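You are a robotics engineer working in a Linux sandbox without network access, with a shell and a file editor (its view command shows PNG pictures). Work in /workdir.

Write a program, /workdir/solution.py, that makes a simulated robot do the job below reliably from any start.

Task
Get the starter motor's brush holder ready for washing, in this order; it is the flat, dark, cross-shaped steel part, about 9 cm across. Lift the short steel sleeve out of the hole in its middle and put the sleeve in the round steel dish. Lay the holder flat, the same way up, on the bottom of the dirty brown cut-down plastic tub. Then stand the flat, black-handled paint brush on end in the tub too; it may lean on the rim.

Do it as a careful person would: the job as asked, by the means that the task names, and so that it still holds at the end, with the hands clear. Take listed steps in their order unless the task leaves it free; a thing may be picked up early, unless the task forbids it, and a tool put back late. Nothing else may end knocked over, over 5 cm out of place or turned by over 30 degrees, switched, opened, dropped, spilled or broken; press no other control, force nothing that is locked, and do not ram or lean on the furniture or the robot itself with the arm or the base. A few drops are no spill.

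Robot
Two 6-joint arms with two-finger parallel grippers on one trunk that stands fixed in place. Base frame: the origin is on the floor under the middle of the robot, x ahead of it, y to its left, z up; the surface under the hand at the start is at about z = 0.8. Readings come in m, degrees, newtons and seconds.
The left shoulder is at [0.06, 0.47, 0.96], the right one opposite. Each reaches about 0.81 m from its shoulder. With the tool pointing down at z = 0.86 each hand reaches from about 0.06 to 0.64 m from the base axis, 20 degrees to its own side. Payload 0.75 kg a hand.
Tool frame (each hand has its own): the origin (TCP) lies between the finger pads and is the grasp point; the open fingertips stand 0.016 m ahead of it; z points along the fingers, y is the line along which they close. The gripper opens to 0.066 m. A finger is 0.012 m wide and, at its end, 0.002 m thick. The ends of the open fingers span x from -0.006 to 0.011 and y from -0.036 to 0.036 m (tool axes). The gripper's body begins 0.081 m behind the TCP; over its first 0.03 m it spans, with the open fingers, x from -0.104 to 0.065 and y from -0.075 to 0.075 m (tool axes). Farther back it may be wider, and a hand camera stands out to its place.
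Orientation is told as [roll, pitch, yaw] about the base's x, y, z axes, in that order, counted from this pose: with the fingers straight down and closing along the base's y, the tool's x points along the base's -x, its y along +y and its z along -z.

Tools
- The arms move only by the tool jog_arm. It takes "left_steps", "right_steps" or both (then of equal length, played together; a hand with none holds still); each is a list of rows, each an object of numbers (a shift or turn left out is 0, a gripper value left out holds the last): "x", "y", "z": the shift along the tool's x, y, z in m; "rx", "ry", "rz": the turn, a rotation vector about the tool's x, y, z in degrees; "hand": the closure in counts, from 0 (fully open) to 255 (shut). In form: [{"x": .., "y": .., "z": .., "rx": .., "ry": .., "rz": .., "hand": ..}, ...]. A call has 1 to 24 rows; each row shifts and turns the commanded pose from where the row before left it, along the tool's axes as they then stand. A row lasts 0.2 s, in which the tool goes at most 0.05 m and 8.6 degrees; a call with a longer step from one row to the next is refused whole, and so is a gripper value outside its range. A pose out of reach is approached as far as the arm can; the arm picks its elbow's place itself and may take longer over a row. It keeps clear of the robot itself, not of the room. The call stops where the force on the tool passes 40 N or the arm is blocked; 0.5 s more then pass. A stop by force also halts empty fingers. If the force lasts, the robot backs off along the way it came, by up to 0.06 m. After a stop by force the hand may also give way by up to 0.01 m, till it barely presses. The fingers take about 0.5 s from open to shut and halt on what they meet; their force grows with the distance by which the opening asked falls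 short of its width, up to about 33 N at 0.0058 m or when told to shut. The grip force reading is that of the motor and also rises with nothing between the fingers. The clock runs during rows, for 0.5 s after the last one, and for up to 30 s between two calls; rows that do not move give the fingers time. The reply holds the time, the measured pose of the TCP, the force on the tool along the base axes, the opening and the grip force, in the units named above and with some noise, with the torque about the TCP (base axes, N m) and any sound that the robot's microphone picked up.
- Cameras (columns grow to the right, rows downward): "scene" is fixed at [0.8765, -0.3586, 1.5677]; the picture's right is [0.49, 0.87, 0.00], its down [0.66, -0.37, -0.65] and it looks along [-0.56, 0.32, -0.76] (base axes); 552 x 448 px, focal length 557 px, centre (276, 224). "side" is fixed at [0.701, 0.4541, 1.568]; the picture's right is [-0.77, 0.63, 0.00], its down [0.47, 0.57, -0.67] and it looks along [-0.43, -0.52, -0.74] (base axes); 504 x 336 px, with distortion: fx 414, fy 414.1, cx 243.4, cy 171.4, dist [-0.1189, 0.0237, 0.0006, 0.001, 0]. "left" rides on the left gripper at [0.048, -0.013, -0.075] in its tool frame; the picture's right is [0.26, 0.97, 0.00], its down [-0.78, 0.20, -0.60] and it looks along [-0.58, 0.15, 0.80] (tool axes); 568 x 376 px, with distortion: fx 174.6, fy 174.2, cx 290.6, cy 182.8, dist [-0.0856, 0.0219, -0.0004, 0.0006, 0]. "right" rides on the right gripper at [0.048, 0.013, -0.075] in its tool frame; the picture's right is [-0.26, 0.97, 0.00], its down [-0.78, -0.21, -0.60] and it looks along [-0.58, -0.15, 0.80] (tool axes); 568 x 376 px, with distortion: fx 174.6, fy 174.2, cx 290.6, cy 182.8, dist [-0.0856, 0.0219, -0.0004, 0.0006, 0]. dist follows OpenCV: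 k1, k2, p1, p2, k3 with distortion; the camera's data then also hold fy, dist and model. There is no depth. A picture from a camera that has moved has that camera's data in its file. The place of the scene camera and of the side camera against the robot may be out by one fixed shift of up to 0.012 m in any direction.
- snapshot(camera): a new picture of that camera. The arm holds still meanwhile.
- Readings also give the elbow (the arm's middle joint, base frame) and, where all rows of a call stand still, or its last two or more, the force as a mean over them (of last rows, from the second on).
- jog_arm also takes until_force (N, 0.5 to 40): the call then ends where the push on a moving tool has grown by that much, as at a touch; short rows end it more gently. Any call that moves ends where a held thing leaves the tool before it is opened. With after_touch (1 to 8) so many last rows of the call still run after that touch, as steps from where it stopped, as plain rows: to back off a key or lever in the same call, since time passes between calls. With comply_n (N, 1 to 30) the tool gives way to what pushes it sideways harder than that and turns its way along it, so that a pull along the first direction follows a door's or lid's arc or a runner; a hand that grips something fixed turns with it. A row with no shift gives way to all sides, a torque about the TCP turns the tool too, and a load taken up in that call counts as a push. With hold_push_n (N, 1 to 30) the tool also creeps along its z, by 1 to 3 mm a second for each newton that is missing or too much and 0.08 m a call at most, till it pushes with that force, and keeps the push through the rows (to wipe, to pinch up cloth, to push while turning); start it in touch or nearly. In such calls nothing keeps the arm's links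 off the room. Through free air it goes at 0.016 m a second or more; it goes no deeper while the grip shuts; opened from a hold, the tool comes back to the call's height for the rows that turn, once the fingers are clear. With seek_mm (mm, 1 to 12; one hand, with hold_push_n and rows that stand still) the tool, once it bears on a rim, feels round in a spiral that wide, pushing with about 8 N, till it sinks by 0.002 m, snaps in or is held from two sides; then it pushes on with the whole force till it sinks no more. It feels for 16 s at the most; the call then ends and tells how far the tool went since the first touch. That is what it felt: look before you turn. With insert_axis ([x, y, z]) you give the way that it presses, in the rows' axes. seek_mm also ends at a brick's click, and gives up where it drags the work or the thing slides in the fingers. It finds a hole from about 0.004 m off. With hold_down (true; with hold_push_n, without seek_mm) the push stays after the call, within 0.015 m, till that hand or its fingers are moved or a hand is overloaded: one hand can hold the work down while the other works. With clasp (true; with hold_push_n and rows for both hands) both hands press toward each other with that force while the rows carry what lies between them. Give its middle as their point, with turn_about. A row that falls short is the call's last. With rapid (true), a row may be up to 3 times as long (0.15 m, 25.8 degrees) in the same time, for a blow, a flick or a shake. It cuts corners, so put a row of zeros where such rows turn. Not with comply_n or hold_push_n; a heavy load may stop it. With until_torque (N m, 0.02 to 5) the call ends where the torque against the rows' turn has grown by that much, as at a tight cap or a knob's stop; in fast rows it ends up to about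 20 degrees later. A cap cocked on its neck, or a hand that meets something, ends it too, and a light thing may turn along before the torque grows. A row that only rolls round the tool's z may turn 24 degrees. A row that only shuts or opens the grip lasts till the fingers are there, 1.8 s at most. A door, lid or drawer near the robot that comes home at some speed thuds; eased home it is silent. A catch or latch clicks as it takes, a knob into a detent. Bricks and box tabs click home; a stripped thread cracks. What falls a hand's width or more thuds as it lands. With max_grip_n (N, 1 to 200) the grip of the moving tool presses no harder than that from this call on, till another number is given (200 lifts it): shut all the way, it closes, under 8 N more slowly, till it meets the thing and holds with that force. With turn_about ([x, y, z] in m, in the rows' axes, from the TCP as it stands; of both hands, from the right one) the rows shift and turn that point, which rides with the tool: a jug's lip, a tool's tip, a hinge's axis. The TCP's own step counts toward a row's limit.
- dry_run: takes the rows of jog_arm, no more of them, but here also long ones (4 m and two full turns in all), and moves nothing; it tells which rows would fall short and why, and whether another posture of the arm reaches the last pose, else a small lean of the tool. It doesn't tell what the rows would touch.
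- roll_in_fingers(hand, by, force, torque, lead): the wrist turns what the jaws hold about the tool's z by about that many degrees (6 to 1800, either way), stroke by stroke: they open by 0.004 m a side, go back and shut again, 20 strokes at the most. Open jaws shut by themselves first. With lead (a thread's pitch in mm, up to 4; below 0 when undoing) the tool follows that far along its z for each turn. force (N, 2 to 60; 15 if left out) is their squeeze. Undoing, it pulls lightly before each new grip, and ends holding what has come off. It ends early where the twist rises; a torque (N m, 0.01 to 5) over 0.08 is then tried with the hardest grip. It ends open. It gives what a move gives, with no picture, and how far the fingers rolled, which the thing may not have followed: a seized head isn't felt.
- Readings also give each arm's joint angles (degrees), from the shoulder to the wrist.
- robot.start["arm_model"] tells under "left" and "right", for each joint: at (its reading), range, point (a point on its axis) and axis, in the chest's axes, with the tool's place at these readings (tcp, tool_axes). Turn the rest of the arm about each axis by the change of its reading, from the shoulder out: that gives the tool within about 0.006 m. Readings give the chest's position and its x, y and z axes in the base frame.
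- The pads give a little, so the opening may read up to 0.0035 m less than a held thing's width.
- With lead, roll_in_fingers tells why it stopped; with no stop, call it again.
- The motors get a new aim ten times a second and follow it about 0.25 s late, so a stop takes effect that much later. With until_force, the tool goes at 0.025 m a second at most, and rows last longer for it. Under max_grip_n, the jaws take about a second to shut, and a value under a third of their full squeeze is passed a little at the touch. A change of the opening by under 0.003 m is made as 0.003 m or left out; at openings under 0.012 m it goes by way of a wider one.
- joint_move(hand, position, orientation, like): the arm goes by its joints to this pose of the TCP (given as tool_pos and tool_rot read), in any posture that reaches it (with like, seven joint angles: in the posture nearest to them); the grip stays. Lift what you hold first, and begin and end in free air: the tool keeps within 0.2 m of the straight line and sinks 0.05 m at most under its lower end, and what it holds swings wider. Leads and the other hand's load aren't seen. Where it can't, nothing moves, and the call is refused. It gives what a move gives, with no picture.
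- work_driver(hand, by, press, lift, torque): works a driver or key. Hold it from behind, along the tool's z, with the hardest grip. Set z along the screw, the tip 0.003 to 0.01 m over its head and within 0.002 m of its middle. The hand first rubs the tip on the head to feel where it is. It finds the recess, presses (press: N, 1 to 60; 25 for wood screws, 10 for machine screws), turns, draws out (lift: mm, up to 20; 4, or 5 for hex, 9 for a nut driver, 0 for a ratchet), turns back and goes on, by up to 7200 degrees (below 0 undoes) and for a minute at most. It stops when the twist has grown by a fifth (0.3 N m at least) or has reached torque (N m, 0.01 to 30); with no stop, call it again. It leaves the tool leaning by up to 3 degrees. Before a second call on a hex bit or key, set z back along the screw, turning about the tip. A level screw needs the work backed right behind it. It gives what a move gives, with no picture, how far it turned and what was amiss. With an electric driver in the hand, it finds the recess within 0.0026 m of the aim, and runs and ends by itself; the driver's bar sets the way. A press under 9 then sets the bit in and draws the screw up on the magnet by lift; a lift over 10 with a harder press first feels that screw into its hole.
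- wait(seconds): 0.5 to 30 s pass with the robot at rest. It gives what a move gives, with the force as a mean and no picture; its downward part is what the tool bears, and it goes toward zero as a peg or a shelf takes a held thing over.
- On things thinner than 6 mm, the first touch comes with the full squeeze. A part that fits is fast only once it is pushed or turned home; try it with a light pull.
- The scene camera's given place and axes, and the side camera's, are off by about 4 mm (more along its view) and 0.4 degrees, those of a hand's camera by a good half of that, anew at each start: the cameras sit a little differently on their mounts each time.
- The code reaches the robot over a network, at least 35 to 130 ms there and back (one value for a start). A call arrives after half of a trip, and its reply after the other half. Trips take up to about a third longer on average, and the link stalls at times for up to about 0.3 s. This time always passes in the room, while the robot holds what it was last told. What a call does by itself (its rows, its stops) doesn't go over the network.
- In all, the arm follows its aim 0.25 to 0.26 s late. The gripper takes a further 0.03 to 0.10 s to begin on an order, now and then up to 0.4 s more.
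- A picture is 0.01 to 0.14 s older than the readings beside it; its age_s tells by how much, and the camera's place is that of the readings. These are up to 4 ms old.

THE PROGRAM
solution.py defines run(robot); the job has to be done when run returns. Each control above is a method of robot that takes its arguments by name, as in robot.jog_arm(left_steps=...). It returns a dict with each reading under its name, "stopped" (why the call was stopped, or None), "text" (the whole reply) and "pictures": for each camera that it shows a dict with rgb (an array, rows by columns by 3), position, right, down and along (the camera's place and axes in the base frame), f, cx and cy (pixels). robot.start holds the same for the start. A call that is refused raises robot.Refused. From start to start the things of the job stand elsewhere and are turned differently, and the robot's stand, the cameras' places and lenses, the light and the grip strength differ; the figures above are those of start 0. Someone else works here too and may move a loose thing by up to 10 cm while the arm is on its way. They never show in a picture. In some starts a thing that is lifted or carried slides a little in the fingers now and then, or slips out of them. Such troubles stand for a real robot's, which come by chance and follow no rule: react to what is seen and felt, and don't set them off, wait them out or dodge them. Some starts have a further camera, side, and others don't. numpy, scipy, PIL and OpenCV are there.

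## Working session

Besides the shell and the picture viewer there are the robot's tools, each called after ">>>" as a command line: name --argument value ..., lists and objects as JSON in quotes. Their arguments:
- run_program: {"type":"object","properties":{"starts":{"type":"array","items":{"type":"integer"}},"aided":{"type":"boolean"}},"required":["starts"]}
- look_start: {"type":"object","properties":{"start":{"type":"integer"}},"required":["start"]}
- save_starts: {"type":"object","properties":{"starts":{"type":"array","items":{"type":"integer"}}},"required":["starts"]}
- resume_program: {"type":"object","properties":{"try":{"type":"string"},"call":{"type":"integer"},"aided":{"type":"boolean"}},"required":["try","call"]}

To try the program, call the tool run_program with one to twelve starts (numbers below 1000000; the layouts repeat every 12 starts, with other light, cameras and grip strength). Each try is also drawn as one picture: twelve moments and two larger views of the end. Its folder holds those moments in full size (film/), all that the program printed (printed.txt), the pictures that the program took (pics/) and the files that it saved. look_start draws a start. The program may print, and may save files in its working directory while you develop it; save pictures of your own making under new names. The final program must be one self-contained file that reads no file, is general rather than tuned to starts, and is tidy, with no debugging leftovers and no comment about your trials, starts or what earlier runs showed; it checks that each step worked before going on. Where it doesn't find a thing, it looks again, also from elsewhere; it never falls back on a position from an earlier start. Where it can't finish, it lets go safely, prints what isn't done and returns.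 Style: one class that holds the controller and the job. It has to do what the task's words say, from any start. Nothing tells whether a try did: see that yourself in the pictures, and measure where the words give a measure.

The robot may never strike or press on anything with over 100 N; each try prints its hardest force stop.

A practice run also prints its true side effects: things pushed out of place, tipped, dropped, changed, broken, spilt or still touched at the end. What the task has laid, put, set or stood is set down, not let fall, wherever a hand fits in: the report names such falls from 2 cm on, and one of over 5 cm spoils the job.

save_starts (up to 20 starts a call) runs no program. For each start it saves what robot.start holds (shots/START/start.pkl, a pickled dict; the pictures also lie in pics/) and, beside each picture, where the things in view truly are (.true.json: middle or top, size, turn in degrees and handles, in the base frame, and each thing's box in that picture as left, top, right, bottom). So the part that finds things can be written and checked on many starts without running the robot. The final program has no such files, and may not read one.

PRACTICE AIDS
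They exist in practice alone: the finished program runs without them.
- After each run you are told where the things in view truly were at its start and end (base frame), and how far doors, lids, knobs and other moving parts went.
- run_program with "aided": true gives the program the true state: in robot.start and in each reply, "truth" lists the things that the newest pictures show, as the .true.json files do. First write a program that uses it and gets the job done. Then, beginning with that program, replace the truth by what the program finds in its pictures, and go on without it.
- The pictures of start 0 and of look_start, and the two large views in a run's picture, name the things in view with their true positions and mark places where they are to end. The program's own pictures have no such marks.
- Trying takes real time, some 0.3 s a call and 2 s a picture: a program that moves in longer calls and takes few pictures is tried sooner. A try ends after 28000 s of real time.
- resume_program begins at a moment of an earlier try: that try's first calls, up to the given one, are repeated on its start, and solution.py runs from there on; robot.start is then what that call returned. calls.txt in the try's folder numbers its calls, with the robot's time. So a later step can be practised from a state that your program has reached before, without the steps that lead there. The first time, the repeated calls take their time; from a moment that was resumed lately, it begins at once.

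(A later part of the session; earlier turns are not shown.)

>>> run_program --starts '[100,101,102,103,104,105,106,107,108,109]' --aided true

```text
start 100: the program ran to its end; ended at 41 s after 21 calls; force stops 0; side effects: keeper sleeve was let fall 5 cm into its place; picture: runs/063_start100/film.png
truly, at the start (base frame, m): keeper sleeve middle [0.41, 0.0, 0.809], turned -90.0 degrees; dish top [0.383, 0.245, 0.814], turned 50.0 degrees; brush holder middle [0.41, 0.0, 0.806], turned -90.0 degrees; wash tub top [0.55, 0.02, 0.804], turned -90.0 degrees; paint brush middle [0.496, -0.145, 0.806], turned -24.0 degrees; cut-down tub middle [0.55, 0.02, 0.837], turned -90.0 degrees; steel parts dish middle [0.383, 0.245, 0.821], turned 50.0 degrees; scrap of emery cloth middle [0.662, -0.165, 0.806], its own corners [[0.646, -0.122, 0.805], [0.642, -0.207, 0.807], [0.679, -0.208, 0.806], [0.682, -0.124, 0.807]], 94% lying open
truly, at the end (base frame, m): keeper sleeve middle [0.404, 0.009, 0.817], turned -117.0 degrees; dish top [0.383, 0.245, 0.814], turned 50.0 degrees; brush holder middle [0.413, 0.0, 0.806], turned -90.0 degrees; wash tub top [0.55, 0.02, 0.804], turned -90.0 degrees; paint brush middle [0.496, -0.145, 0.806], turned -24.0 degrees; cut-down tub middle [0.55, 0.02, 0.837], turned -90.0 degrees; steel parts dish middle [0.383, 0.245, 0.821], turned 50.0 degrees; taped carton middle [0.705, 0.063, 0.818], turned -89.0 degrees; starter armature middle [0.741, -0.06, 0.834], turned -131.0 degrees; scrap of emery cloth middle [0.662, -0.165, 0.806], its own corners [[0.646, -0.122, 0.805], [0.642, -0.207, 0.807], [0.679, -0.208, 0.806], [0.682, -0.124, 0.807]], 94% lying open; centre plate middle [0.757, -0.041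, 0.839], turned to 0.0 degrees (shut 0.0, open 360.0); shift fork middle [0.767, -0.038, 0.868], turned to -0.0 degrees (shut 0.0, open 22.0); drive pinion middle [0.777, -0.017, 0.834], slid to -0.0 (shut 0.0, open 0.015); spotted rag middle [0.754, 0.19, 0.807], its own corners [[0.652, 0.3, 0.801], [0.653, 0.093, 0.801], [0.852, 0.102, 0.801], [0.861, 0.278, 0.801]], 74% lying open; solenoid plunger middle [0.722, -0.155, 0.813], turned -80.0 degrees; carbon brush middle [0.69, -0.222, 0.811], turned 10.0 degrees
truly, parts that move: centre plate turns from 0 (shut) to 360 (open) degrees: 0 at the start, 0 to 0 on the way, 0 at the end; shift fork turns from 0 (shut) to 22 (open) degrees: -0 at the start, -0 to -0 on the way, -0 at the end; drive pinion slides from 0 (shut) to 15 (open) mm: -0 at the start, -0 to -0 on the way, -0 at the end; tester switch turns from -18 (shut) to 18 (open) degrees: -17.9 at the start, -17.9 to -17.9 on the way, -17.9 at the end
Setback: the sleeve slipped out of the fingers.
SLIP AT [0.4 0.2 0.8] LIES [0.4 0.  0.8] 41

start 101: the program ran to its end; ended at 47 s after 23 calls; force stops 0; side effects: keeper sleeve was let fall 3 cm into its place; picture: runs/063_start101/film.png
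truly, at the start (base frame, m): keeper sleeve middle [0.36, -0.1, 0.809], turned -90.0 degrees; dish top [0.352, 0.123, 0.814], turned -78.0 degrees; brush holder middle [0.36, -0.1, 0.806], turned -90.0 degrees; wash tub top [0.5, -0.08, 0.804], turned -90.0 degrees; paint brush middle [0.441, -0.352, 0.806], turned 62.0 degrees; cut-down tub middle [0.5, -0.08, 0.837], turned -90.0 degrees; steel parts dish middle [0.352, 0.123, 0.821], turned -78.0 degrees; taped carton middle [0.655, -0.037, 0.818], turned -89.0 degrees
truly, at the end (base frame, m): keeper sleeve middle [0.358, -0.098, 0.815], turned -100.0 degrees; dish top [0.352, 0.123, 0.814], turned -78.0 degrees; brush holder middle [0.36, -0.099, 0.806], turned -92.0 degrees; wash tub top [0.5, -0.08, 0.804], turned -90.0 degrees; paint brush middle [0.441, -0.352, 0.806], turned 62.0 degrees; cut-down tub middle [0.5, -0.08, 0.837], turned -90.0 degrees; steel parts dish middle [0.352, 0.123, 0.821], turned -78.0 degrees; scrap of emery cloth middle [0.612, -0.265, 0.806], its own corners [[0.596, -0.222, 0.805], [0.592, -0.307, 0.807], [0.629, -0.308, 0.806], [0.632, -0.224, 0.807]], 94% lying open; taped carton middle [0.655, -0.037, 0.818], turned -89.0 degrees; starter armature middle [0.691, -0.16, 0.834], turned -131.0 degrees; carbon brush middle [0.64, -0.322, 0.811], turned 10.0 degrees; solenoid plunger middle [0.671, -0.255, 0.813], turned -80.0 degrees; centre plate middle [0.707, -0.141, 0.839], turned to 0.0 degrees (shut 0.0, open 360.0); shift fork middle [0.717, -0.139, 0.868], turned to -0.0 degrees (shut 0.0, open 22.0); carbon brush middle [0.628, -0.358, 0.811], turned -80.0 degrees; drive pinion middle [0.727, -0.118, 0.834], slid to -0.0 (shut 0.0, open 0.015)
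truly, parts that move: centre plate turns from 0 (shut) to 360 (open) degrees: 0 at the start, 0 to 0 on the way, 0 at the end; shift fork turns from 0 (shut) to 22 (open) degrees: -0 at the start, -0 to -0 on the way, -0 at the end; drive pinion slides from 0 (shut) to 15 (open) mm: -0 at the start, -0 to -0 on the way, -0 at the end
Setback: the sleeve slipped out of the fingers.
SLIP AT [0.3 0.1 0.8] LIES [ 0.4 -0.1  0.8] 29

start 102: the program ran to its end; ended at 39 s after 21 calls; force stops 0; side effects: keeper was dropped, not set down; keeper sleeve was let fall 8 cm into its place; picture: runs/063_start102/film.png
truly, at the start (base frame, m): keeper sleeve middle [0.36, -0.05, 0.809], turned -90.0 degrees; dish top [0.34, 0.155, 0.814], turned 54.0 degrees; brush holder middle [0.36, -0.05, 0.806], turned -90.0 degrees; wash tub top [0.5, -0.03, 0.804], turned -90.0 degrees; paint brush middle [0.361, -0.272, 0.806], turned 32.0 degrees; cut-down tub middle [0.5, -0.03, 0.837], turned -90.0 degrees; steel parts dish middle [0.34, 0.155, 0.821], turned 54.0 degrees; scrap of emery cloth middle [0.612, -0.215, 0.806], its own corners [[0.596, -0.172, 0.805], [0.592, -0.257, 0.807], [0.629, -0.258, 0.806], [0.632, -0.174, 0.807]], 94% lying open; carbon brush middle [0.628, -0.308, 0.811], turned -80.0 degrees; carbon brush middle [0.64, -0.272, 0.811], turned 10.0 degrees; starter armature middle [0.691, -0.11, 0.834], turned -131.0 degrees; solenoid plunger middle [0.672, -0.205, 0.813], turned -80.0 degrees; shift fork middle [0.717, -0.088, 0.868], turned to -0.0 degrees (shut 0.0, open 22.0); centre plate middle [0.707, -0.091, 0.839], turned to 0.0 degrees (shut 0.0, open 360.0); taped carton middle [0.655, 0.013, 0.818], turned -89.0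 degrees; rubber ring middle [0.722, -0.183, 0.806], turned -90.0 degrees
truly, at the end (base frame, m): keeper sleeve middle [0.366, 0.004, 0.809], turned 98.0 degrees; dish top [0.34, 0.155, 0.814], turned 54.0 degrees; brush holder middle [0.358, -0.051, 0.806], turned -91.0 degrees; wash tub top [0.5, -0.03, 0.804], turned -90.0 degrees; paint brush middle [0.361, -0.272, 0.806], turned 32.0 degrees; cut-down tub middle [0.5, -0.03, 0.837], turned -90.0 degrees; steel parts dish middle [0.34, 0.155, 0.821], turned 54.0 degrees; taped carton middle [0.655, 0.013, 0.818], turned -89.0 degrees; scrap of emery cloth middle [0.612, -0.215, 0.806], its own corners [[0.596, -0.172, 0.805], [0.592, -0.257, 0.807], [0.629, -0.258, 0.806], [0.632, -0.174, 0.807]], 94% lying open; starter armature middle [0.691, -0.11, 0.834], turned -131.0 degrees; centre plate middle [0.707, -0.091, 0.839], turned to 0.0 degrees (shut 0.0, open 360.0); shift fork middle [0.717, -0.088, 0.868], turned to -0.0 degrees (shut 0.0, open 22.0); carbon brush middle [0.628, -0.308, 0.811], turned -80.0 degrees; drive pinion middle [0.727, -0.067, 0.834], slid to -0.0 (shut 0.0, open 0.015); solenoid plunger middle [0.672, -0.205, 0.813], turned -80.0 degrees; spotted rag middle [0.704, 0.14, 0.807], its own corners [[0.602, 0.25, 0.801], [0.603, 0.043, 0.801], [0.802, 0.052, 0.801], [0.811, 0.228, 0.801]], 74% lying open
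truly, parts that move: shift fork turns from 0 (shut) to 22 (open) degrees: -0 at the start, -0 to -0 on the way, -0 at the end; centre plate turns from 0 (shut) to 360 (open) degrees: 0 at the start, 0 to 0 on the way, 0 at the end; drive pinion slides from 0 (shut) to 15 (open) mm: -0 at the start, -0 to -0 on the way, -0 at the end
Setback: the sleeve slipped out of the fingers.
SLIP AT [0.3 0.2 0.8] LIES [0.4 0.  0.8] 180

start 103: the program ran to its end; ended at 37 s after 19 calls; force stops 0; side effects: none; picture: runs/063_start103/film.png
truly, at the start (base frame, m): keeper sleeve middle [0.36, -0.1, 0.809], turned -90.0 degrees; dish top [0.393, 0.114, 0.814], turned 24.0 degrees; brush holder middle [0.36, -0.1, 0.806], turned -90.0 degrees; wash tub top [0.5, -0.08, 0.804], turned -90.0 degrees; paint brush middle [0.372, -0.276, 0.806], turned -81.0 degrees; cut-down tub middle [0.5, -0.08, 0.837], turned -90.0 degrees; steel parts dish middle [0.393, 0.114, 0.821], turned 24.0 degrees; scrap of emery cloth middle [0.612, -0.265, 0.806], its own corners [[0.596, -0.222, 0.805], [0.592, -0.307, 0.807], [0.629, -0.308, 0.806], [0.632, -0.224, 0.807]], 94% lying open; taped carton middle [0.655, -0.037, 0.818], turned -89.0 degrees
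truly, at the end (base frame, m): keeper sleeve middle [0.359, -0.098, 0.815], turned -94.0 degrees; dish top [0.393, 0.114, 0.814], turned 24.0 degrees; brush holder middle [0.361, -0.1, 0.806], turned -90.0 degrees; wash tub top [0.5, -0.08, 0.804], turned -90.0 degrees; paint brush middle [0.372, -0.276, 0.806], turned -81.0 degrees; cut-down tub middle [0.5, -0.08, 0.837], turned -90.0 degrees; steel parts dish middle [0.393, 0.114, 0.821], turned 24.0 degrees; taped carton middle [0.655, -0.037, 0.818], turned -89.0 degrees; starter armature middle [0.691, -0.16, 0.834], turned -131.0 degrees; scrap of emery cloth middle [0.612, -0.265, 0.806], its own corners [[0.596, -0.222, 0.805], [0.592, -0.307, 0.807], [0.629, -0.308, 0.806], [0.632, -0.224, 0.807]], 94% lying open; centre plate middle [0.707, -0.141, 0.839], turned to 0.0 degrees (shut 0.0, open 360.0); shift fork middle [0.717, -0.138, 0.868], turned to -0.0 degrees (shut 0.0, open 22.0); spotted rag middle [0.704, 0.09, 0.807], its own corners [[0.602, 0.2, 0.801], [0.603, -0.007, 0.801], [0.802, 0.002, 0.801], [0.811, 0.178, 0.801]], 74% lying open; drive pinion middle [0.727, -0.117, 0.834], slid to -0.0 (shut 0.0, open 0.015); solenoid plunger middle [0.672, -0.255, 0.813], turned -80.0 degrees; rubber ring middle [0.722, -0.233, 0.806], turned -90.0 degrees
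truly, parts that move: centre plate turns from 0 (shut) to 360 (open) degrees: 0 at the start, 0 to 0 on the way, 0 at the end; shift fork turns from 0 (shut) to 22 (open) degrees: -0 at the start, -0 to -0 on the way, -0 at the end; drive pinion slides from 0 (shut) to 15 (open) mm: -0 at the start, -0 to -0 on the way, -0 at the end
Setback: the sleeve slipped out of the fingers.
SLIP AT [ 0.4 -0.1  0.8] LIES [ 0.4 -0.1  0.8] 29

start 104: the program ran to its end; ended at 39 s after 19 calls; force stops 0; side effects: none; picture: runs/063_start104/film.png
truly, at the start (base frame, m): keeper sleeve middle [0.46, 0.0, 0.809], turned -90.0 degrees; dish top [0.525, 0.21, 0.814], turned -122.0 degrees; brush holder middle [0.46, 0.0, 0.806], turned -90.0 degrees; wash tub top [0.584, -0.056, 0.804], turned -9.0 degrees; paint brush middle [0.469, -0.268, 0.806], turned -174.0 degrees; cut-down tub middle [0.584, -0.056, 0.837], turned -9.0 degrees; steel parts dish middle [0.525, 0.21, 0.821], turned -122.0 degrees
truly, at the end (base frame, m): keeper sleeve middle [0.46, -0.001, 0.811], turned -92.0 degrees; dish top [0.525, 0.21, 0.814], turned -122.0 degrees; brush holder middle [0.461, 0.0, 0.806], turned -90.0 degrees; wash tub top [0.584, -0.056, 0.804], turned -9.0 degrees; paint brush middle [0.469, -0.268, 0.806], turned -174.0 degrees; cut-down tub middle [0.584, -0.056, 0.837], turned -9.0 degrees; steel parts dish middle [0.525, 0.21, 0.821], turned -122.0 degrees; scrap of emery cloth middle [0.712, -0.165, 0.806], its own corners [[0.696, -0.122, 0.805], [0.692, -0.207, 0.807], [0.729, -0.208, 0.806], [0.732, -0.124, 0.807]], 94% lying open; taped carton middle [0.755, 0.063, 0.818], turned -89.0 degrees; starter armature middle [0.791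, -0.06, 0.834], turned -131.0 degrees; carbon brush middle [0.74, -0.222, 0.811], turned 10.0 degrees; solenoid plunger middle [0.772, -0.155, 0.813], turned -80.0 degrees; centre plate middle [0.807, -0.041, 0.839], turned to 0.0 degrees (shut 0.0, open 360.0); carbon brush middle [0.728, -0.258, 0.811], turned -80.0 degrees; shift fork middle [0.817, -0.038, 0.868], turned to -0.0 degrees (shut 0.0, open 22.0); drive pinion middle [0.827, -0.017, 0.834], slid to -0.0 (shut 0.0, open 0.015)
truly, parts that move: centre plate turns from 0 (shut) to 360 (open) degrees: 0 at the start, 0 to 0 on the way, 0 at the end; shift fork turns from 0 (shut) to 22 (open) degrees: -0 at the start, -0 to -0 on the way, -0 at the end; drive pinion slides from 0 (shut) to 15 (open) mm: -0 at the start, -0 to -0 on the way, -0 at the end
Setback: the sleeve slipped out of the fingers.
SLIP AT [0.5 0.  0.8] LIES [ 0.5 -0.   0.8] 6

start 105: the program ran to its end; ended at 44 s after 24 calls; force stops 0; side effects: keeper sleeve was let fall 4 cm into its place; picture: runs/063_start105/film.png
truly, at the start (base frame, m): keeper sleeve middle [0.41, -0.05, 0.809], turned -90.0 degrees; dish top [0.517, 0.22, 0.814], turned -38.0 degrees; brush holder middle [0.41, -0.05, 0.806], turned -90.0 degrees; wash tub top [0.55, -0.03, 0.804], turned -90.0 degrees; paint brush middle [0.432, -0.306, 0.806], turned -42.0 degrees; cut-down tub middle [0.55, -0.03, 0.837], turned -90.0 degrees; steel parts dish middle [0.517, 0.22, 0.821], turned -38.0 degrees
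truly, at the end (base frame, m): keeper sleeve middle [0.514, 0.213, 0.823], turned -61.0 degrees; dish top [0.517, 0.22, 0.814], turned -38.0 degrees; brush holder middle [0.41, -0.05, 0.806], turned -90.0 degrees; wash tub top [0.55, -0.03, 0.804], turned -90.0 degrees; paint brush middle [0.432, -0.306, 0.806], turned -42.0 degrees; cut-down tub middle [0.55, -0.03, 0.837], turned -90.0 degrees; steel parts dish middle [0.517, 0.22, 0.821], turned -38.0 degrees; spotted rag middle [0.754, 0.14, 0.807], its own corners [[0.652, 0.25, 0.801], [0.653, 0.043, 0.801], [0.852, 0.052, 0.801], [0.861, 0.228, 0.801]], 74% lying open; tester switch middle [0.668, 0.482, 0.824], turned to -17.9 degrees (shut -18.0, open 18.0); taped carton middle [0.705, 0.013, 0.818], turned -89.0 degrees; grease brush middle [0.853, 0.304, 0.803], turned 2.0 degrees; grease tin middle [0.85, 0.38, 0.817], turned -90.0 degrees; drive pinion middle [0.777, -0.067, 0.834], slid to -0.0 (shut 0.0, open 0.015); growler switch middle [0.866, 0.484, 0.84], turned to -17.9 degrees (shut -18.0, open 18.0); shift fork middle [0.767, -0.088, 0.868], turned to -0.0 degrees (shut 0.0, open 22.0); centre plate middle [0.757, -0.091, 0.839], turned to 0.0 degrees (shut 0.0, open 360.0)
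truly, parts that move: centre plate turns from 0 (shut) to 360 (open) degrees: 0 at the start, 0 to 0 on the way, 0 at the end; shift fork turns from 0 (shut) to 22 (open) degrees: -0 at the start, -0 to -0 on the way, -0 at the end; drive pinion slides from 0 (shut) to 15 (open) mm: -0 at the start, -0 to -0 on the way, -0 at the end; tester switch turns from -18 (shut) to 18 (open) degrees: -17.9 at the start, -17.9 to -17.9 on the way, -17.9 at the end; growler switch turns from -18 (shut) to 18 (open) degrees: -17.9 at the start, -17.9 to -17.9 on the way, -17.9 at the end
Setback: the sleeve slipped out of the fingers.
SLIP AT [0.5 0.2 0.8] LIES [0.5 0.2 0.8] 0

start 106: the program ran to its end; ended at 41 s after 21 calls; force stops 0; side effects: none; picture: runs/063_start106/film.png
truly, at the start (base frame, m): keeper sleeve middle [0.41, -0.05, 0.809], turned -90.0 degrees; dish top [0.448, 0.187, 0.814], turned 129.0 degrees; brush holder middle [0.41, -0.05, 0.806], turned -90.0 degrees; paint brush middle [0.419, -0.274, 0.806], turned 32.0 degrees; cut-down tub middle [0.518, -0.106, 0.837], turned 1.0 degrees; steel parts dish middle [0.448, 0.187, 0.821], turned 129.0 degrees; scrap of emery cloth middle [0.662, -0.215, 0.806], its own corners [[0.646, -0.172, 0.805], [0.642, -0.257, 0.807], [0.679, -0.258, 0.806], [0.682, -0.174, 0.807]], 94% lying open; carbon brush middle [0.678, -0.308, 0.811], turned -80.0 degrees; carbon brush middle [0.69, -0.272, 0.811], turned 10.0 degrees
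truly, at the end (base frame, m): keeper sleeve middle [0.41, -0.044, 0.815], turned -91.0 degrees; dish top [0.448, 0.187, 0.814], turned 129.0 degrees; brush holder middle [0.41, -0.051, 0.806], turned -90.0 degrees; paint brush middle [0.419, -0.274, 0.806], turned 32.0 degrees; cut-down tub middle [0.518, -0.106, 0.837], turned 1.0 degrees; steel parts dish middle [0.448, 0.187, 0.821], turned 129.0 degrees; taped carton middle [0.705, 0.013, 0.818], turned -89.0 degrees; starter armature middle [0.741, -0.11, 0.834], turned -131.0 degrees; scrap of emery cloth middle [0.662, -0.215, 0.806], its own corners [[0.646, -0.172, 0.805], [0.642, -0.257, 0.807], [0.679, -0.258, 0.806], [0.682, -0.174, 0.807]], 94% lying open; centre plate middle [0.757, -0.091, 0.839], turned to 0.0 degrees (shut 0.0, open 360.0); shift fork middle [0.767, -0.088, 0.868], turned to -0.0 degrees (shut 0.0, open 22.0); spotted rag middle [0.754, 0.14, 0.807], its own corners [[0.652, 0.25, 0.801], [0.653, 0.043, 0.801], [0.852, 0.052, 0.801], [0.861, 0.228, 0.801]], 74% lying open; drive pinion middle [0.777, -0.067, 0.834], slid to -0.0 (shut 0.0, open 0.015); solenoid plunger middle [0.722, -0.205, 0.813], turned -80.0 degrees; carbon brush middle [0.69, -0.272, 0.811], turned 10.0 degrees; bearing plate middle [0.83, -0.103, 0.808], turned -82.0 degrees
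truly, parts that move: centre plate turns from 0 (shut) to 360 (open) degrees: 0 at the start, 0 to 0 on the way, 0 at the end; shift fork turns from 0 (shut) to 22 (open) degrees: -0 at the start, -0 to -0 on the way, -0 at the end; drive pinion slides from 0 (shut) to 15 (open) mm: -0 at the start, -0 to -0 on the way, -0 at the end
Setback: the sleeve slipped out of the fingers.
SLIP AT [0.4 0.2 0.8] LIES [ 0.4 -0.   0.8] 31

start 107: the program ran to its end; ended at 39 s after 21 calls; force stops 0; side effects: keeper was dropped, not set down; keeper sleeve was let fall 6 cm into its place; picture: runs/063_start107/film.png
truly, at the start (base frame, m): keeper sleeve middle [0.41, 0.0, 0.809], turned -90.0 degrees; dish top [0.345, 0.269, 0.814], turned 178.0 degrees; brush holder middle [0.41, 0.0, 0.806], turned -90.0 degrees; wash tub top [0.55, 0.02, 0.804], turned -90.0 degrees; paint brush middle [0.386, -0.168, 0.806], turned -55.0 degrees; cut-down tub middle [0.55, 0.02, 0.837], turned -90.0 degrees; steel parts dish middle [0.345, 0.269, 0.821], turned 178.0 degrees
truly, at the end (base frame, m): keeper sleeve middle [0.334, 0.256, 0.823], turned -83.0 degrees; dish top [0.345, 0.269, 0.814], turned 178.0 degrees; brush holder middle [0.411, 0.001, 0.806], turned -90.0 degrees; wash tub top [0.55, 0.02, 0.804], turned -90.0 degrees; paint brush middle [0.386, -0.168, 0.806], turned -55.0 degrees; cut-down tub middle [0.55, 0.02, 0.837], turned -90.0 degrees; steel parts dish middle [0.345, 0.269, 0.821], turned 178.0 degrees; taped carton middle [0.705, 0.063, 0.818], turned -89.0 degrees; spotted rag middle [0.754, 0.19, 0.807], its own corners [[0.652, 0.3, 0.801], [0.653, 0.093, 0.801], [0.852, 0.102, 0.801], [0.861, 0.278, 0.801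]], 74% lying open; tester switch middle [0.668, 0.532, 0.824], turned to -17.9 degrees (shut -18.0, open 18.0)
truly, parts that move: centre plate turns from 0 (shut) to 360 (open) degrees: 0 at the start, 0 to 0 on the way, 0 at the end; shift fork turns from 0 (shut) to 22 (open) degrees: -0 at the start, -0 to -0 on the way, -0 at the end; drive pinion slides from 0 (shut) to 15 (open) mm: -0 at the start, -0 to -0 on the way, -0 at the end; tester switch turns from -18 (shut) to 18 (open) degrees: -17.9 at the start, -17.9 to -17.9 on the way, -17.9 at the end
Setback: the sleeve slipped out of the fingers.
SLIP AT [0.3 0.3 0.8] LIES [0.3 0.3 0.8] 0

start 108: the program ran to its end; ended at 111 s after 69 calls; force stops 0; side effects: none; picture: runs/063_start108/film.png
truly, at the start (base frame, m): keeper sleeve middle [0.41, -0.05, 0.809], turned -90.0 degrees; dish top [0.421, 0.183, 0.814], turned -64.0 degrees; brush holder middle [0.41, -0.05, 0.806], turned -90.0 degrees; paint brush middle [0.438, -0.294, 0.806], turned -6.0 degrees; cut-down tub middle [0.55, -0.03, 0.837], turned -90.0 degrees; steel parts dish middle [0.421, 0.183, 0.821], turned -64.0 degrees; scrap of emery cloth middle [0.662, -0.215, 0.806], its own corners [[0.646, -0.172, 0.805], [0.642, -0.257, 0.807], [0.679, -0.258, 0.806], [0.682, -0.174, 0.807]], 94% lying open; carbon brush middle [0.678, -0.308, 0.811], turned -80.0 degrees; carbon brush middle [0.69, -0.272, 0.811], turned 10.0 degrees; starter armature middle [0.741, -0.11, 0.834], turned -131.0 degrees; solenoid plunger middle [0.722, -0.205, 0.813], turned -80.0 degrees
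truly, at the end (base frame, m): keeper sleeve middle [0.665, 0.131, 0.816], turned 36.0 degrees; dish top [0.421, 0.183, 0.814], turned -64.0 degrees; brush holder middle [0.412, -0.053, 0.806], turned -89.0 degrees; paint brush middle [0.438, -0.294, 0.806], turned -6.0 degrees; cut-down tub middle [0.55, -0.03, 0.837], turned -90.0 degrees; steel parts dish middle [0.421, 0.183, 0.821], turned -64.0 degrees
truly, parts that move: centre plate turns from 0 (shut) to 360 (open) degrees: 0 at the start, 0 to 0 on the way, 0 at the end; shift fork turns from 0 (shut) to 22 (open) degrees: -0 at the start, -0 to -0 on the way, -0 at the end; drive pinion slides from 0 (shut) to 15 (open) mm: -0 at the start, -0 to -0 on the way, -0 at the end; tester switch turns from -18 (shut) to 18 (open) degrees: -17.9 at the start, -17.9 to -17.9 on the way, -17.9 at the end
Setback: the left arm was stopped: stopped in row 6 (left hand): the held thing left the tool; the commanded pose is now the measured one.
Setback: the sleeve slipped out of the fingers.
Setback: the sleeve is not where it was.
Setback: the sleeve has been moved.
Setback: the sleeve is not where it was.
Setback: neither hand can get at the sleeve.
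Setback: neither hand can get at the sleeve.
Setback: neither hand can get at the sleeve.
Not done: the sleeve is not in its place in the dish.
Not done: the holder is not in its place in the tub.
Not done: the brush is not in its place in the tub.

start 109: the program ran to its end; ended at 46 s after 24 calls; force stops 0; side effects: keeper sleeve was let fall 3 cm into its place; picture: runs/063_start109/film.png
truly, at the start (base frame, m): keeper sleeve middle [0.41, -0.1, 0.809], turned -90.0 degrees; dish top [0.46, 0.146, 0.814], turned -27.0 degrees; brush holder middle [0.41, -0.1, 0.806], turned -90.0 degrees; wash tub top [0.532, -0.088, 0.804], turned -91.0 degrees; paint brush middle [0.525, -0.328, 0.806], turned 136.0 degrees; cut-down tub middle [0.532, -0.088, 0.837], turned -91.0 degrees; steel parts dish middle [0.46, 0.146, 0.821], turned -27.0 degrees; scrap of emery cloth middle [0.662, -0.265, 0.806], its own corners [[0.646, -0.222, 0.805], [0.642, -0.307, 0.807], [0.679, -0.308, 0.806], [0.682, -0.224, 0.807]], 94% lying open; carbon brush middle [0.678, -0.358, 0.811], turned -80.0 degrees; carbon brush middle [0.69, -0.322, 0.811], turned 10.0 degrees; starter armature middle [0.741, -0.16, 0.834], turned -131.0 degrees; solenoid plunger middle [0.722, -0.255, 0.813], turned -80.0 degrees; shift fork middle [0.767, -0.138, 0.868], turned to -0.0 degrees (shut 0.0, open 22.0); centre plate middle [0.757, -0.141, 0.839], turned to 0.0 degrees (shut 0.0, open 360.0)
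truly, at the end (base frame, m): keeper sleeve middle [0.465, 0.143, 0.823], turned -81.0 degrees; dish top [0.46, 0.146, 0.814], turned -27.0 degrees; brush holder middle [0.408, -0.1, 0.806], turned -90.0 degrees; wash tub top [0.532, -0.088, 0.804], turned -91.0 degrees; paint brush middle [0.525, -0.328, 0.806], turned 136.0 degrees; cut-down tub middle [0.532, -0.088, 0.837], turned -91.0 degrees; steel parts dish middle [0.46, 0.146, 0.821], turned -27.0 degrees; spotted rag middle [0.754, 0.09, 0.807], its own corners [[0.652, 0.2, 0.801], [0.653, -0.007, 0.801], [0.852, 0.002, 0.801], [0.861, 0.178, 0.801]], 74% lying open; taped carton middle [0.705, -0.037, 0.818], turned -89.0 degrees; drive pinion middle [0.777, -0.117, 0.834], slid to -0.0 (shut 0.0, open 0.015); shift fork middle [0.767, -0.138, 0.868], turned to -0.0 degrees (shut 0.0, open 22.0); centre plate middle [0.757, -0.141, 0.839], turned to 0.0 degrees (shut 0.0, open 360.0); starter armature middle [0.741, -0.16, 0.834], turned -131.0 degrees
truly, parts that move: shift fork turns from 0 (shut) to 22 (open) degrees: -0 at the start, -0 to -0 on the way, -0 at the end; centre plate turns from 0 (shut) to 360 (open) degrees: 0 at the start, 0 to 0 on the way, 0 at the end; drive pinion slides from 0 (shut) to 15 (open) mm: -0 at the start, -0 to -0 on the way, -0 at the end
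Setback: the sleeve slipped out of the fingers.
SLIP AT [0.5 0.1 0.8] LIES [0.5 0.1 0.8] 0
```

```bash
cd /workdir && cat dev/build.sh && dev/build.sh && diff solution.py /tmp/sol_v062.py && echo same && wc -l solution.py && cat dev/e18.py
```

```text
#!/bin/bash
# build.sh [dev [experiment file]]
cd /workdir; cat src/*.py > dev/core.py; if [ -n "$1" ]; then cat dev/core.py dev/dbg.py $2 > solution.py; else cp dev/core.py solution.py; fi
same
1195 solution.py
class Drop(Dev):
    """lets the sleeve go at some row of the carry, then looks at it from several sides"""
    rows=None
    def call(s,control,**k):
        key=s.load and s.load.name=='sleeve' and s.load.arm.name+'_steps'
        if key in k and s.rows is not False:
            if s.rows is None: s.rows=int(abs(s.robot.start['left_tool_pos'][0]*1e4+s.robot.start['right_tool_pos'][1]*3e4+s.robot.start['pictures']['scene']['f']*7))%26+6;log('ROWS',s.rows)
            if s.rows<len(k[key]): k[key][s.rows]['hand']=120;s.rows=False;log('LET GO')
            else: s.rows-=len(k[key])
        return super().call(control,**k)
    def check_load(s):
        if s.rows is False and s.load.name=='sleeve' and not hasattr(s,'gone'):
            s.gone=1;s.reading=dict(s.reading);s.reading[s.load.arm.name+'_width']=0
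        super().check_load()
    def attempt(s,step):
        if step.name!='sleeve': return
        if SURVEY and hasattr(s,'gone'):
            for arm in s.arms.values(): s.rise(arm)
            s.look('scene');c=np.array(s.robot.TR['sleeve']['centre']);print('SLIP AT',s.places['sleeve'][:3,3].round(3),'LIES',c,s.robot.TR['sleeve']['tilt'])
            for v in s.glances(c+[.01,.01,-.01],58,.2,3): pass
            return
        super().attempt(step)
    def withdraw(s): pass
SURVEY=True
def run(robot):
    s=Drop(Spy(robot));s.work()
```

```bash
cd /workdir && cat src/00_head.py src/10_init.py src/20_arm.py
```

```text
"""Get a starter motor's brush holder ready for washing.

The sleeve goes from the holder into the steel dish, the holder into the tub, and the paint
brush is stood in the tub after it. Things are found by matching their edges: roughly in the
fixed cameras, then exactly in the camera of the hand that is about to touch them, which
cancels the error of that arm's readings. Poses are 4 x 4 matrices in the base frame, lengths
are in metres and angles in degrees. A hand's pose is that of the point between its finger tips.
"""
from collections import namedtuple
from itertools import chain, product
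from types import SimpleNamespace

import cv2
import numpy as np
from scipy import ndimage
from scipy.spatial import distance
from scipy.spatial.transform import Rotation

TABLE = 0.8
BENCH = (0.20, 0.72, -0.52, 0.46)       # x and y range in which things are looked for
SIDE = {"left": -1, "right": 1}
JOINTS = [0, 1, 3, 4, 5, 6]             # the readings that belong to real joints
TIPS = np.array([0.0035, 0.0, 0.016])   # the finger tips in the tool frame
OPEN = 0.066
STRETCH = 0.599                         # the farthest that a wrist is taken from its shoulder
BEARABLE = 1.6                          # the most strain that a plan may have
DETOUR = 4.0                            # the strain that is worth setting a thing down to take it anew
HOPELESS = 14.0                         # the strain from which nothing is tried
SURE, LIKELY = 1.35, 1.1                # the quality of a fit that finds a thing, and that follows it
LEANING = 20                            # from this slope on, a thing does not lie flat
STEEPEST = 35                           # the most that the brush may lean
SLIDE = 7                               # the turn of the brush in the fingers that calls for a new plan
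ATTEMPTS = 8
# How far friction and weight leave each joint from its aim, when its angle grows and when it shrinks,
# and how much that changes for each metre that the wrist is held out.
LAG = np.array([[-0.2, -1.15, -0.45, -0.1, -0.1, -0.3], [0.0, -0.4, 0.3, 0.3, 0.4, 0.1]])
SAG = np.array([[0, 1.45, 0, 0, 0, 0], [0, 4.6, 0, 0, 0, 0]])

SLEEVE = SimpleNamespace(radius=0.015, wall=0.0026, height=0.018)
HOLDER = SimpleNamespace(outer=0.0368, half=0.0086, wall=0.0016, height=0.0128, plate=0.033, hole=0.0155)
TUB = SimpleNamespace(radius=0.0555, height=0.074, floor=0.004, floor_radius=0.051)
DISH = SimpleNamespace(radius=0.0745, height=0.042, floor=0.0138, floor_radius=0.0626)
CUPS = {"tub": TUB, "dish": DISH}
BRUSH = SimpleNamespace(length=0.197, width=0.042, thickness=0.013)
FOOT_LIMIT = np.sqrt(TUB.floor_radius ** 2 - BRUSH.width ** 2 / 4)    # how far out the brush fits on the tub's floor
RIM_LIMIT = 0.0495                      # and how far out at its rim
GRIP_OUT = 0.045                        # and how far out its grip is when it leans well
YAWS = {"sleeve": [0], "holder": range(-45, 45, 5), "upturned holder": range(-45, 45, 5),
        "tub": [0], "dish": [0], "brush": range(0, 360, 3)}


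def shift(x=0.0, y=0.0, z=0.0):
    pose = np.eye(4)
    pose[:3, 3] = x, y, z
    return pose


def turn(axes, *angles):
    """Turns about the named axes, each about the axis as the turns before left it."""
    pose = np.eye(4)
    pose[:3, :3] = Rotation.from_euler(axes.upper(), np.squeeze(angles), degrees=True).as_matrix()
    return pose


def nudge(step):
    """The pose for a shift and a rotation vector."""
    pose = shift(*step[:3])
    pose[:3, :3] = Rotation.from_rotvec(step[3:], degrees=True).as_matrix()
    return pose


def between(first, second):
    """The shift and rotation vector from one pose to another, in the first one's axes."""
    change = np.linalg.inv(first) @ second
    return np.r_[change[:3, 3], Rotation.from_matrix(change[:3, :3]).as_rotvec(degrees=True)]


def apply(pose, points):
    return np.asarray(points) @ pose[:3, :3].T + pose[:3, 3]


def bearing(vector):
    return np.degrees(np.arctan2(vector[1], vector[0]))


def wrap(angle):
    return (angle + 180) % 360 - 180


def slope(pose):
    """How far a pose's z axis is from upright."""
    return np.degrees(np.arccos(np.clip(pose[2, 2], -1, 1)))


def level(pose, height=0.0):
    """The pose made upright, at a height over the table."""
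    return shift(*pose[:2, 3], TABLE + height) @ turn("z", bearing(pose[:2, 0]))


def apart(first, second):
    """The level distance between two poses."""
    return np.hypot(*(first[:2, 3] - second[:2, 3]))


def pointing(tilt, roll=0):
    """A hand that points down, with its fingers swung toward +x by tilt and rolled about themselves."""
    return turn("yz", 180 - tilt, roll)


def standing(out, height, lean, face=0):
    """The brush with its foot in the tub, so far out along x and up from the floor, leaning toward +x."""
    return shift(out, 0, TUB.floor + height) @ turn("yzy", lean, face, 90) @ np.linalg.inv(FOOT)


def grid(xs, ys, zs):
    return np.stack(np.meshgrid(xs, ys, zs), -1).reshape(-1, 3)


def line(start, end, count, width=0.0):
    """Samples of an edge, as rows of point, direction and width (above 0 for a bright strip)."""
    start, end = np.array(start, float), np.array(end, float)
    along = (end - start) / np.linalg.norm(end - start)
    return np.array([np.r_[point, along, width] for point in np.linspace(start, end, count)])


def ring(radius, height, count, width=0.0):
    angles = np.linspace(0, 2 * np.pi, count, endpoint=False)
    return np.array([[radius * np.cos(a), radius * np.sin(a), height, -np.sin(a), np.cos(a), 0, width]
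                     for a in angles])


def placed(pose, edges):
    return np.c_[apply(pose, edges[:, :3]), edges[:, 3:6] @ pose[:3, :3].T, edges[:, 6]]


# The end of the bristles and the place where the handle is gripped, seen from the brush.
FOOT = shift(BRUSH.length / 2, 0, BRUSH.thickness / 2)
GRIP = shift(-0.04, 0, 0.006)

# The upturned holder on the end of one arm, so far past upright that it tips over onto its plate.
TIPPING = shift(-HOLDER.outer) @ turn("y", 110) @ shift(-HOLDER.outer, 0, -HOLDER.height)

# Points that enclose each thing.
OUTLINES = {
    "sleeve": grid((-0.015, 0.015), (-0.015, 0.015), (0, SLEEVE.height)),
    "holder": grid((-0.037, 0, 0.037), (-0.037, 0, 0.037), 0),
    "upturned holder": grid((-0.037, 0, 0.037), (-0.037, 0, 0.037), (0, HOLDER.height)),
    "brush": grid(np.linspace(-0.0985, 0.0985, 12), (-0.021, 0.021), 0.0065),
    "tub": ring(TUB.radius, TUB.height, 16)[:, :3],
    "dish": ring(DISH.radius, DISH.height, 16)[:, :3],
}


# A step puts the thing name into the cup goal: by one of its grasps, along one of its ways, which place follows.
# It is checked from an outlook (height of the point looked at, elevation, distance) by find and is_right.
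Step = namedtuple("Step", "name goal grasps ways place outlook find is_right")


class Setback(Exception):
    """An attempt at a step went wrong, and another may be made."""


class WashJob:
    """Controls both arms and does the job."""

    def __init__(self, robot):
        self.robot = robot
        self.reading = robot.start
        self.shapes = self.make_shapes()
        self.arms = {name: self.make_arm(name) for name in SIDE}
        self.cameras = list(robot.start["pictures"])
        self.places = {}        # the pose in which each thing was last seen
        self.lost = {"dish", "tub", "holder", "brush"}      # the things that have to be looked for
        self.bench = []         # points at which things were seen to lie on the bench
        self.load = None        # what a hand holds, and how
        self.inside = {}        # the pose of each thing that was seen in a cup, seen from that cup

    # ---------------------------------------------------------------- arms

    def call(self, control, **arguments):
        try:
            return control(**arguments)
        except self.robot.Refused as refusal:
            raise Setback(f"a call was refused: {refusal}") from refusal

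    def make_arm(self, name):
        """An arm's measures and limits, the aim of its joints and the mount of its camera."""
        start = self.robot.start
        model = start["arm_model"][name]
        shoulder, elbow, wrist = (np.array(model["point"][i]) for i in (1, 3, 5))
        upper = np.linalg.norm(elbow - shoulder)
        arm = SimpleNamespace(
            name=name, side=SIDE[name], shoulder=shoulder + start["chest position"], upper=upper,
            crank=np.degrees(np.arccos((elbow - shoulder)[2] / upper)) - model["at"][1],
            fore=np.linalg.norm(wrist - elbow),
            to_tips=TIPS + [0, 0, np.linalg.norm(model["tcp"] - wrist)],
            limits=np.array(model["range"])[JOINTS], lag=LAG.copy(), parked=False)
        arm.aim = self.joints(arm)
        arm.given_mount = np.linalg.inv(self.hand(arm)) @ self.camera_pose(start["pictures"][name])
        arm.mount = arm.given_mount.copy()
        arm.points = self.hand_points(arm)
        return arm

    def hand(self, arm):
        """The hand's pose as it is read."""
        roll, pitch, yaw = self.reading[f"{arm.name}_tool_rot"]
        return shift(*self.reading[f"{arm.name}_tool_pos"]) @ turn("zyx", yaw, pitch, roll) \
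            @ turn("y", 180) @ shift(*TIPS)

    def joints(self, arm):
        return np.array(self.reading[f"{arm.name}_joint angles"], float)[JOINTS]

    def width(self, arm):
        return self.reading[f"{arm.name}_width"]

    @staticmethod
    def forward(arm, q):
        """The hand pose for these joint angles."""
        waist = shift(*arm.shoulder) @ turn("z", arm.side * q[0])
        elbow = waist @ turn("y", q[1] + arm.crank) @ shift(z=arm.upper) @ turn("y", q[2] - arm.crank)
        return elbow @ shift(z=arm.fore) @ turn("zyz", arm.side * q[3], q[4], arm.side * q[5]) \
            @ shift(*arm.to_tips)

    @staticmethod
    def inverse(arm, pose):
        """The joint angles for a hand pose, elbow up; beyond its reach the arm is stretched."""
        wrist = apply(pose, -arm.to_tips) - arm.shoulder
        cosine = (wrist @ wrist - arm.upper ** 2 - arm.fore ** 2) / (2 * arm.upper * arm.fore)
        bend = np.arccos(np.clip(cosine, -1, 1))
        upper = np.arctan2(np.hypot(*wrist[:2]), wrist[2]) \
            - np.arctan2(arm.fore * np.sin(bend), arm.upper + arm.fore * np.cos(bend))
        upper, bend = np.degrees([upper, bend])
        rest = turn("zy", bearing(wrist), upper + bend).T @ pose
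        return np.array([arm.side * bearing(wrist), upper - arm.crank, bend + arm.crank,
                         arm.side * bearing(rest[:2, 2]), slope(rest),
                         arm.side * bearing([-rest[2, 0], rest[2, 1]])])

    @staticmethod
    def stretch(arm, pose):
        """How far the wrist is from the shoulder at a hand pose."""
        return np.linalg.norm(apply(pose, -arm.to_tips) - arm.shoulder)

    def within_reach(self, arm, pose):
        """The pose, leaned about the finger tips as far as the arm needs to get there."""
        for _ in range(50):
            if self.stretch(arm, pose) <= STRETCH:
                break
            axis = np.cross(arm.to_tips, apply(np.linalg.inv(pose), arm.shoulder))
            pose = pose @ nudge(np.r_[0, 0, 0, -0.5 * axis / np.linalg.norm(axis)])
        return pose

    def lags(self, arm, q):
        """How far the joints stay from their aims at these angles: when they grow, and when they shrink."""
        wrist = apply(self.forward(arm, q), -arm.to_tips) - arm.shoulder
        return arm.lag + SAG * np.hypot(*wrist[:2])

    def drive(self, arm, path, opening=None, touching=False, **options):
        """Lead the joints along a path, each aimed ahead by what its friction holds it back."""
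        before = self.joints(arm)
        path = np.unwrap(np.vstack([before, path]), period=360, axis=0)
        path = np.clip(path, arm.limits[:, 0] + 1, arm.limits[:, 1] - 1)
        way, aims = np.zeros(6), []
        for index in range(1, len(path)):
            ahead = path[min(index + 1, len(path) - 1)] - path[index - 1]
            way = np.where(np.abs(ahead) > 0.06, np.sign(ahead), way)
            lags = self.lags(arm, path[index])
            lag = lags.mean(0) + way * (lags[0] - lags[1]) / 2
            aims += [path[index] - lag] if aims else [before - lag, path[index] - lag]
        self.send(arm, aims + aims[-1:], opening, **options)
        if not touching and arm.aim[2] > 40:        # a nearly straight arm tells little about its friction
            after = self.joints(arm)
            moved = ((after - before) * way > 0.15) & (np.abs(after - path[-1]) < 2)
            arm.lag += 0.3 * (after - arm.aim - lags) * (moved & (way == [[1], [-1]]))
            arm.lag = np.clip(arm.lag, LAG - 0.8, LAG + 0.8)

    def send(self, arm, aims, opening=None, **options):
        """Turn joint aims into rows of jog_arm and play them."""
        rows, last = [], self.forward(arm, arm.aim) @ shift(*-TIPS)
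        for aim in aims:
            goal = self.forward(arm, aim) @ shift(*-TIPS)
            step = between(last, goal)
            count = int(max(np.linalg.norm(step[:3]) / 0.048, np.linalg.norm(step[3:]) / 8.4)) + 1
            for left in range(count, 0, -1):
                step = between(last, goal) / left
                rows.append(dict(zip(("x", "y", "z", "rx", "ry", "rz"), map(float, step))))
                last = last @ nudge(step)
        if opening is not None:
            rows[0]["hand"] = float(np.clip(255 * (1 - opening / OPEN), 0, 255))
        arm.aim, arm.parked = np.array(aims[-1]), False
        for first in range(0, len(rows), 24):
            self.reading = self.call(self.robot.jog_arm, **{f"{arm.name}_steps": rows[first:first + 24]}, **options)
            if self.reading["stopped"]:
                arm.aim = self.joints(arm)
                raise Setback(f"the {arm.name} arm was stopped: {self.reading['stopped']}")

    def fingers(self, arm, opening, **options):
        """Ease the push on whatever the hand touches, then move the fingers."""
        slack = self.joints(arm) - self.lags(arm, self.joints(arm)).mean(0)
        self.send(arm, [(arm.aim + slack) / 2] * 2)
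        self.send(arm, [arm.aim] * 7, opening, **options)

    def straight(self, arm, goal, pace=0.02, **options):
        """Move the hand along a straight line, by pace in each row."""
        start = self.forward(arm, self.joints(arm))
        step = between(start, self.within_reach(arm, goal))
        count = int(max(np.linalg.norm(step[:3]) / pace, np.linalg.norm(step[3:]) / 5)) + 1
        path = [self.inverse(arm, start @ nudge(step * k / count)) for k in range(1, count + 1)]
        self.drive(arm, path, **options)

    def swing(self, arm, goal, pace=0.03, **options):
        """Move the hand with all joints turning evenly, raised wherever it would pass too low."""
        start, end = self.joints(arm), self.inverse(arm, self.within_reach(arm, goal))
        poses = [self.forward(arm, q) for q in np.linspace(start, end, 7)]
        steps = np.array([between(a, b) for a, b in zip(poses, poses[1:])])
        count = int(6 * max(np.linalg.norm(steps[:, :3], axis=1).max() / pace,
                            np.linalg.norm(steps[:, 3:], axis=1).max() / 7.5)) + 1
        path = np.linspace(start, end, count + 1)
        for q in path[:-1]:
            for _ in range(40):
                if self.headroom(arm, self.forward(arm, q)) >= 0:
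                    break
                q[1] -= 0.4
        self.drive(arm, path, **options)

    def rise(self, arm):
        """Lift the hand straight up till it is free to swing."""
        for _ in range(3):
            hand = self.hand(arm)
            lack = -self.headroom(arm, hand)
            if lack > 0.003:
                self.straight(arm, shift(z=lack + 0.004) @ hand, pace=0.01, touching=True)

    def park(self, arm):
        """Take a hand out of the way of the other one and of the fixed cameras."""
        if not arm.parked:
            self.swing(arm, shift(0.28, -0.40 * arm.side, 1.03) @ turn("z", 15 * arm.side) @ pointing(0), pace=0.04)
            arm.parked = True

    def bring(self, arm, goal, **options):
        """Swing one hand to a pose, with the other one out of its way."""
        for other in self.arms.values():
            if other is not arm:
                self.park(other)
        self.swing(arm, goal, **options)
```

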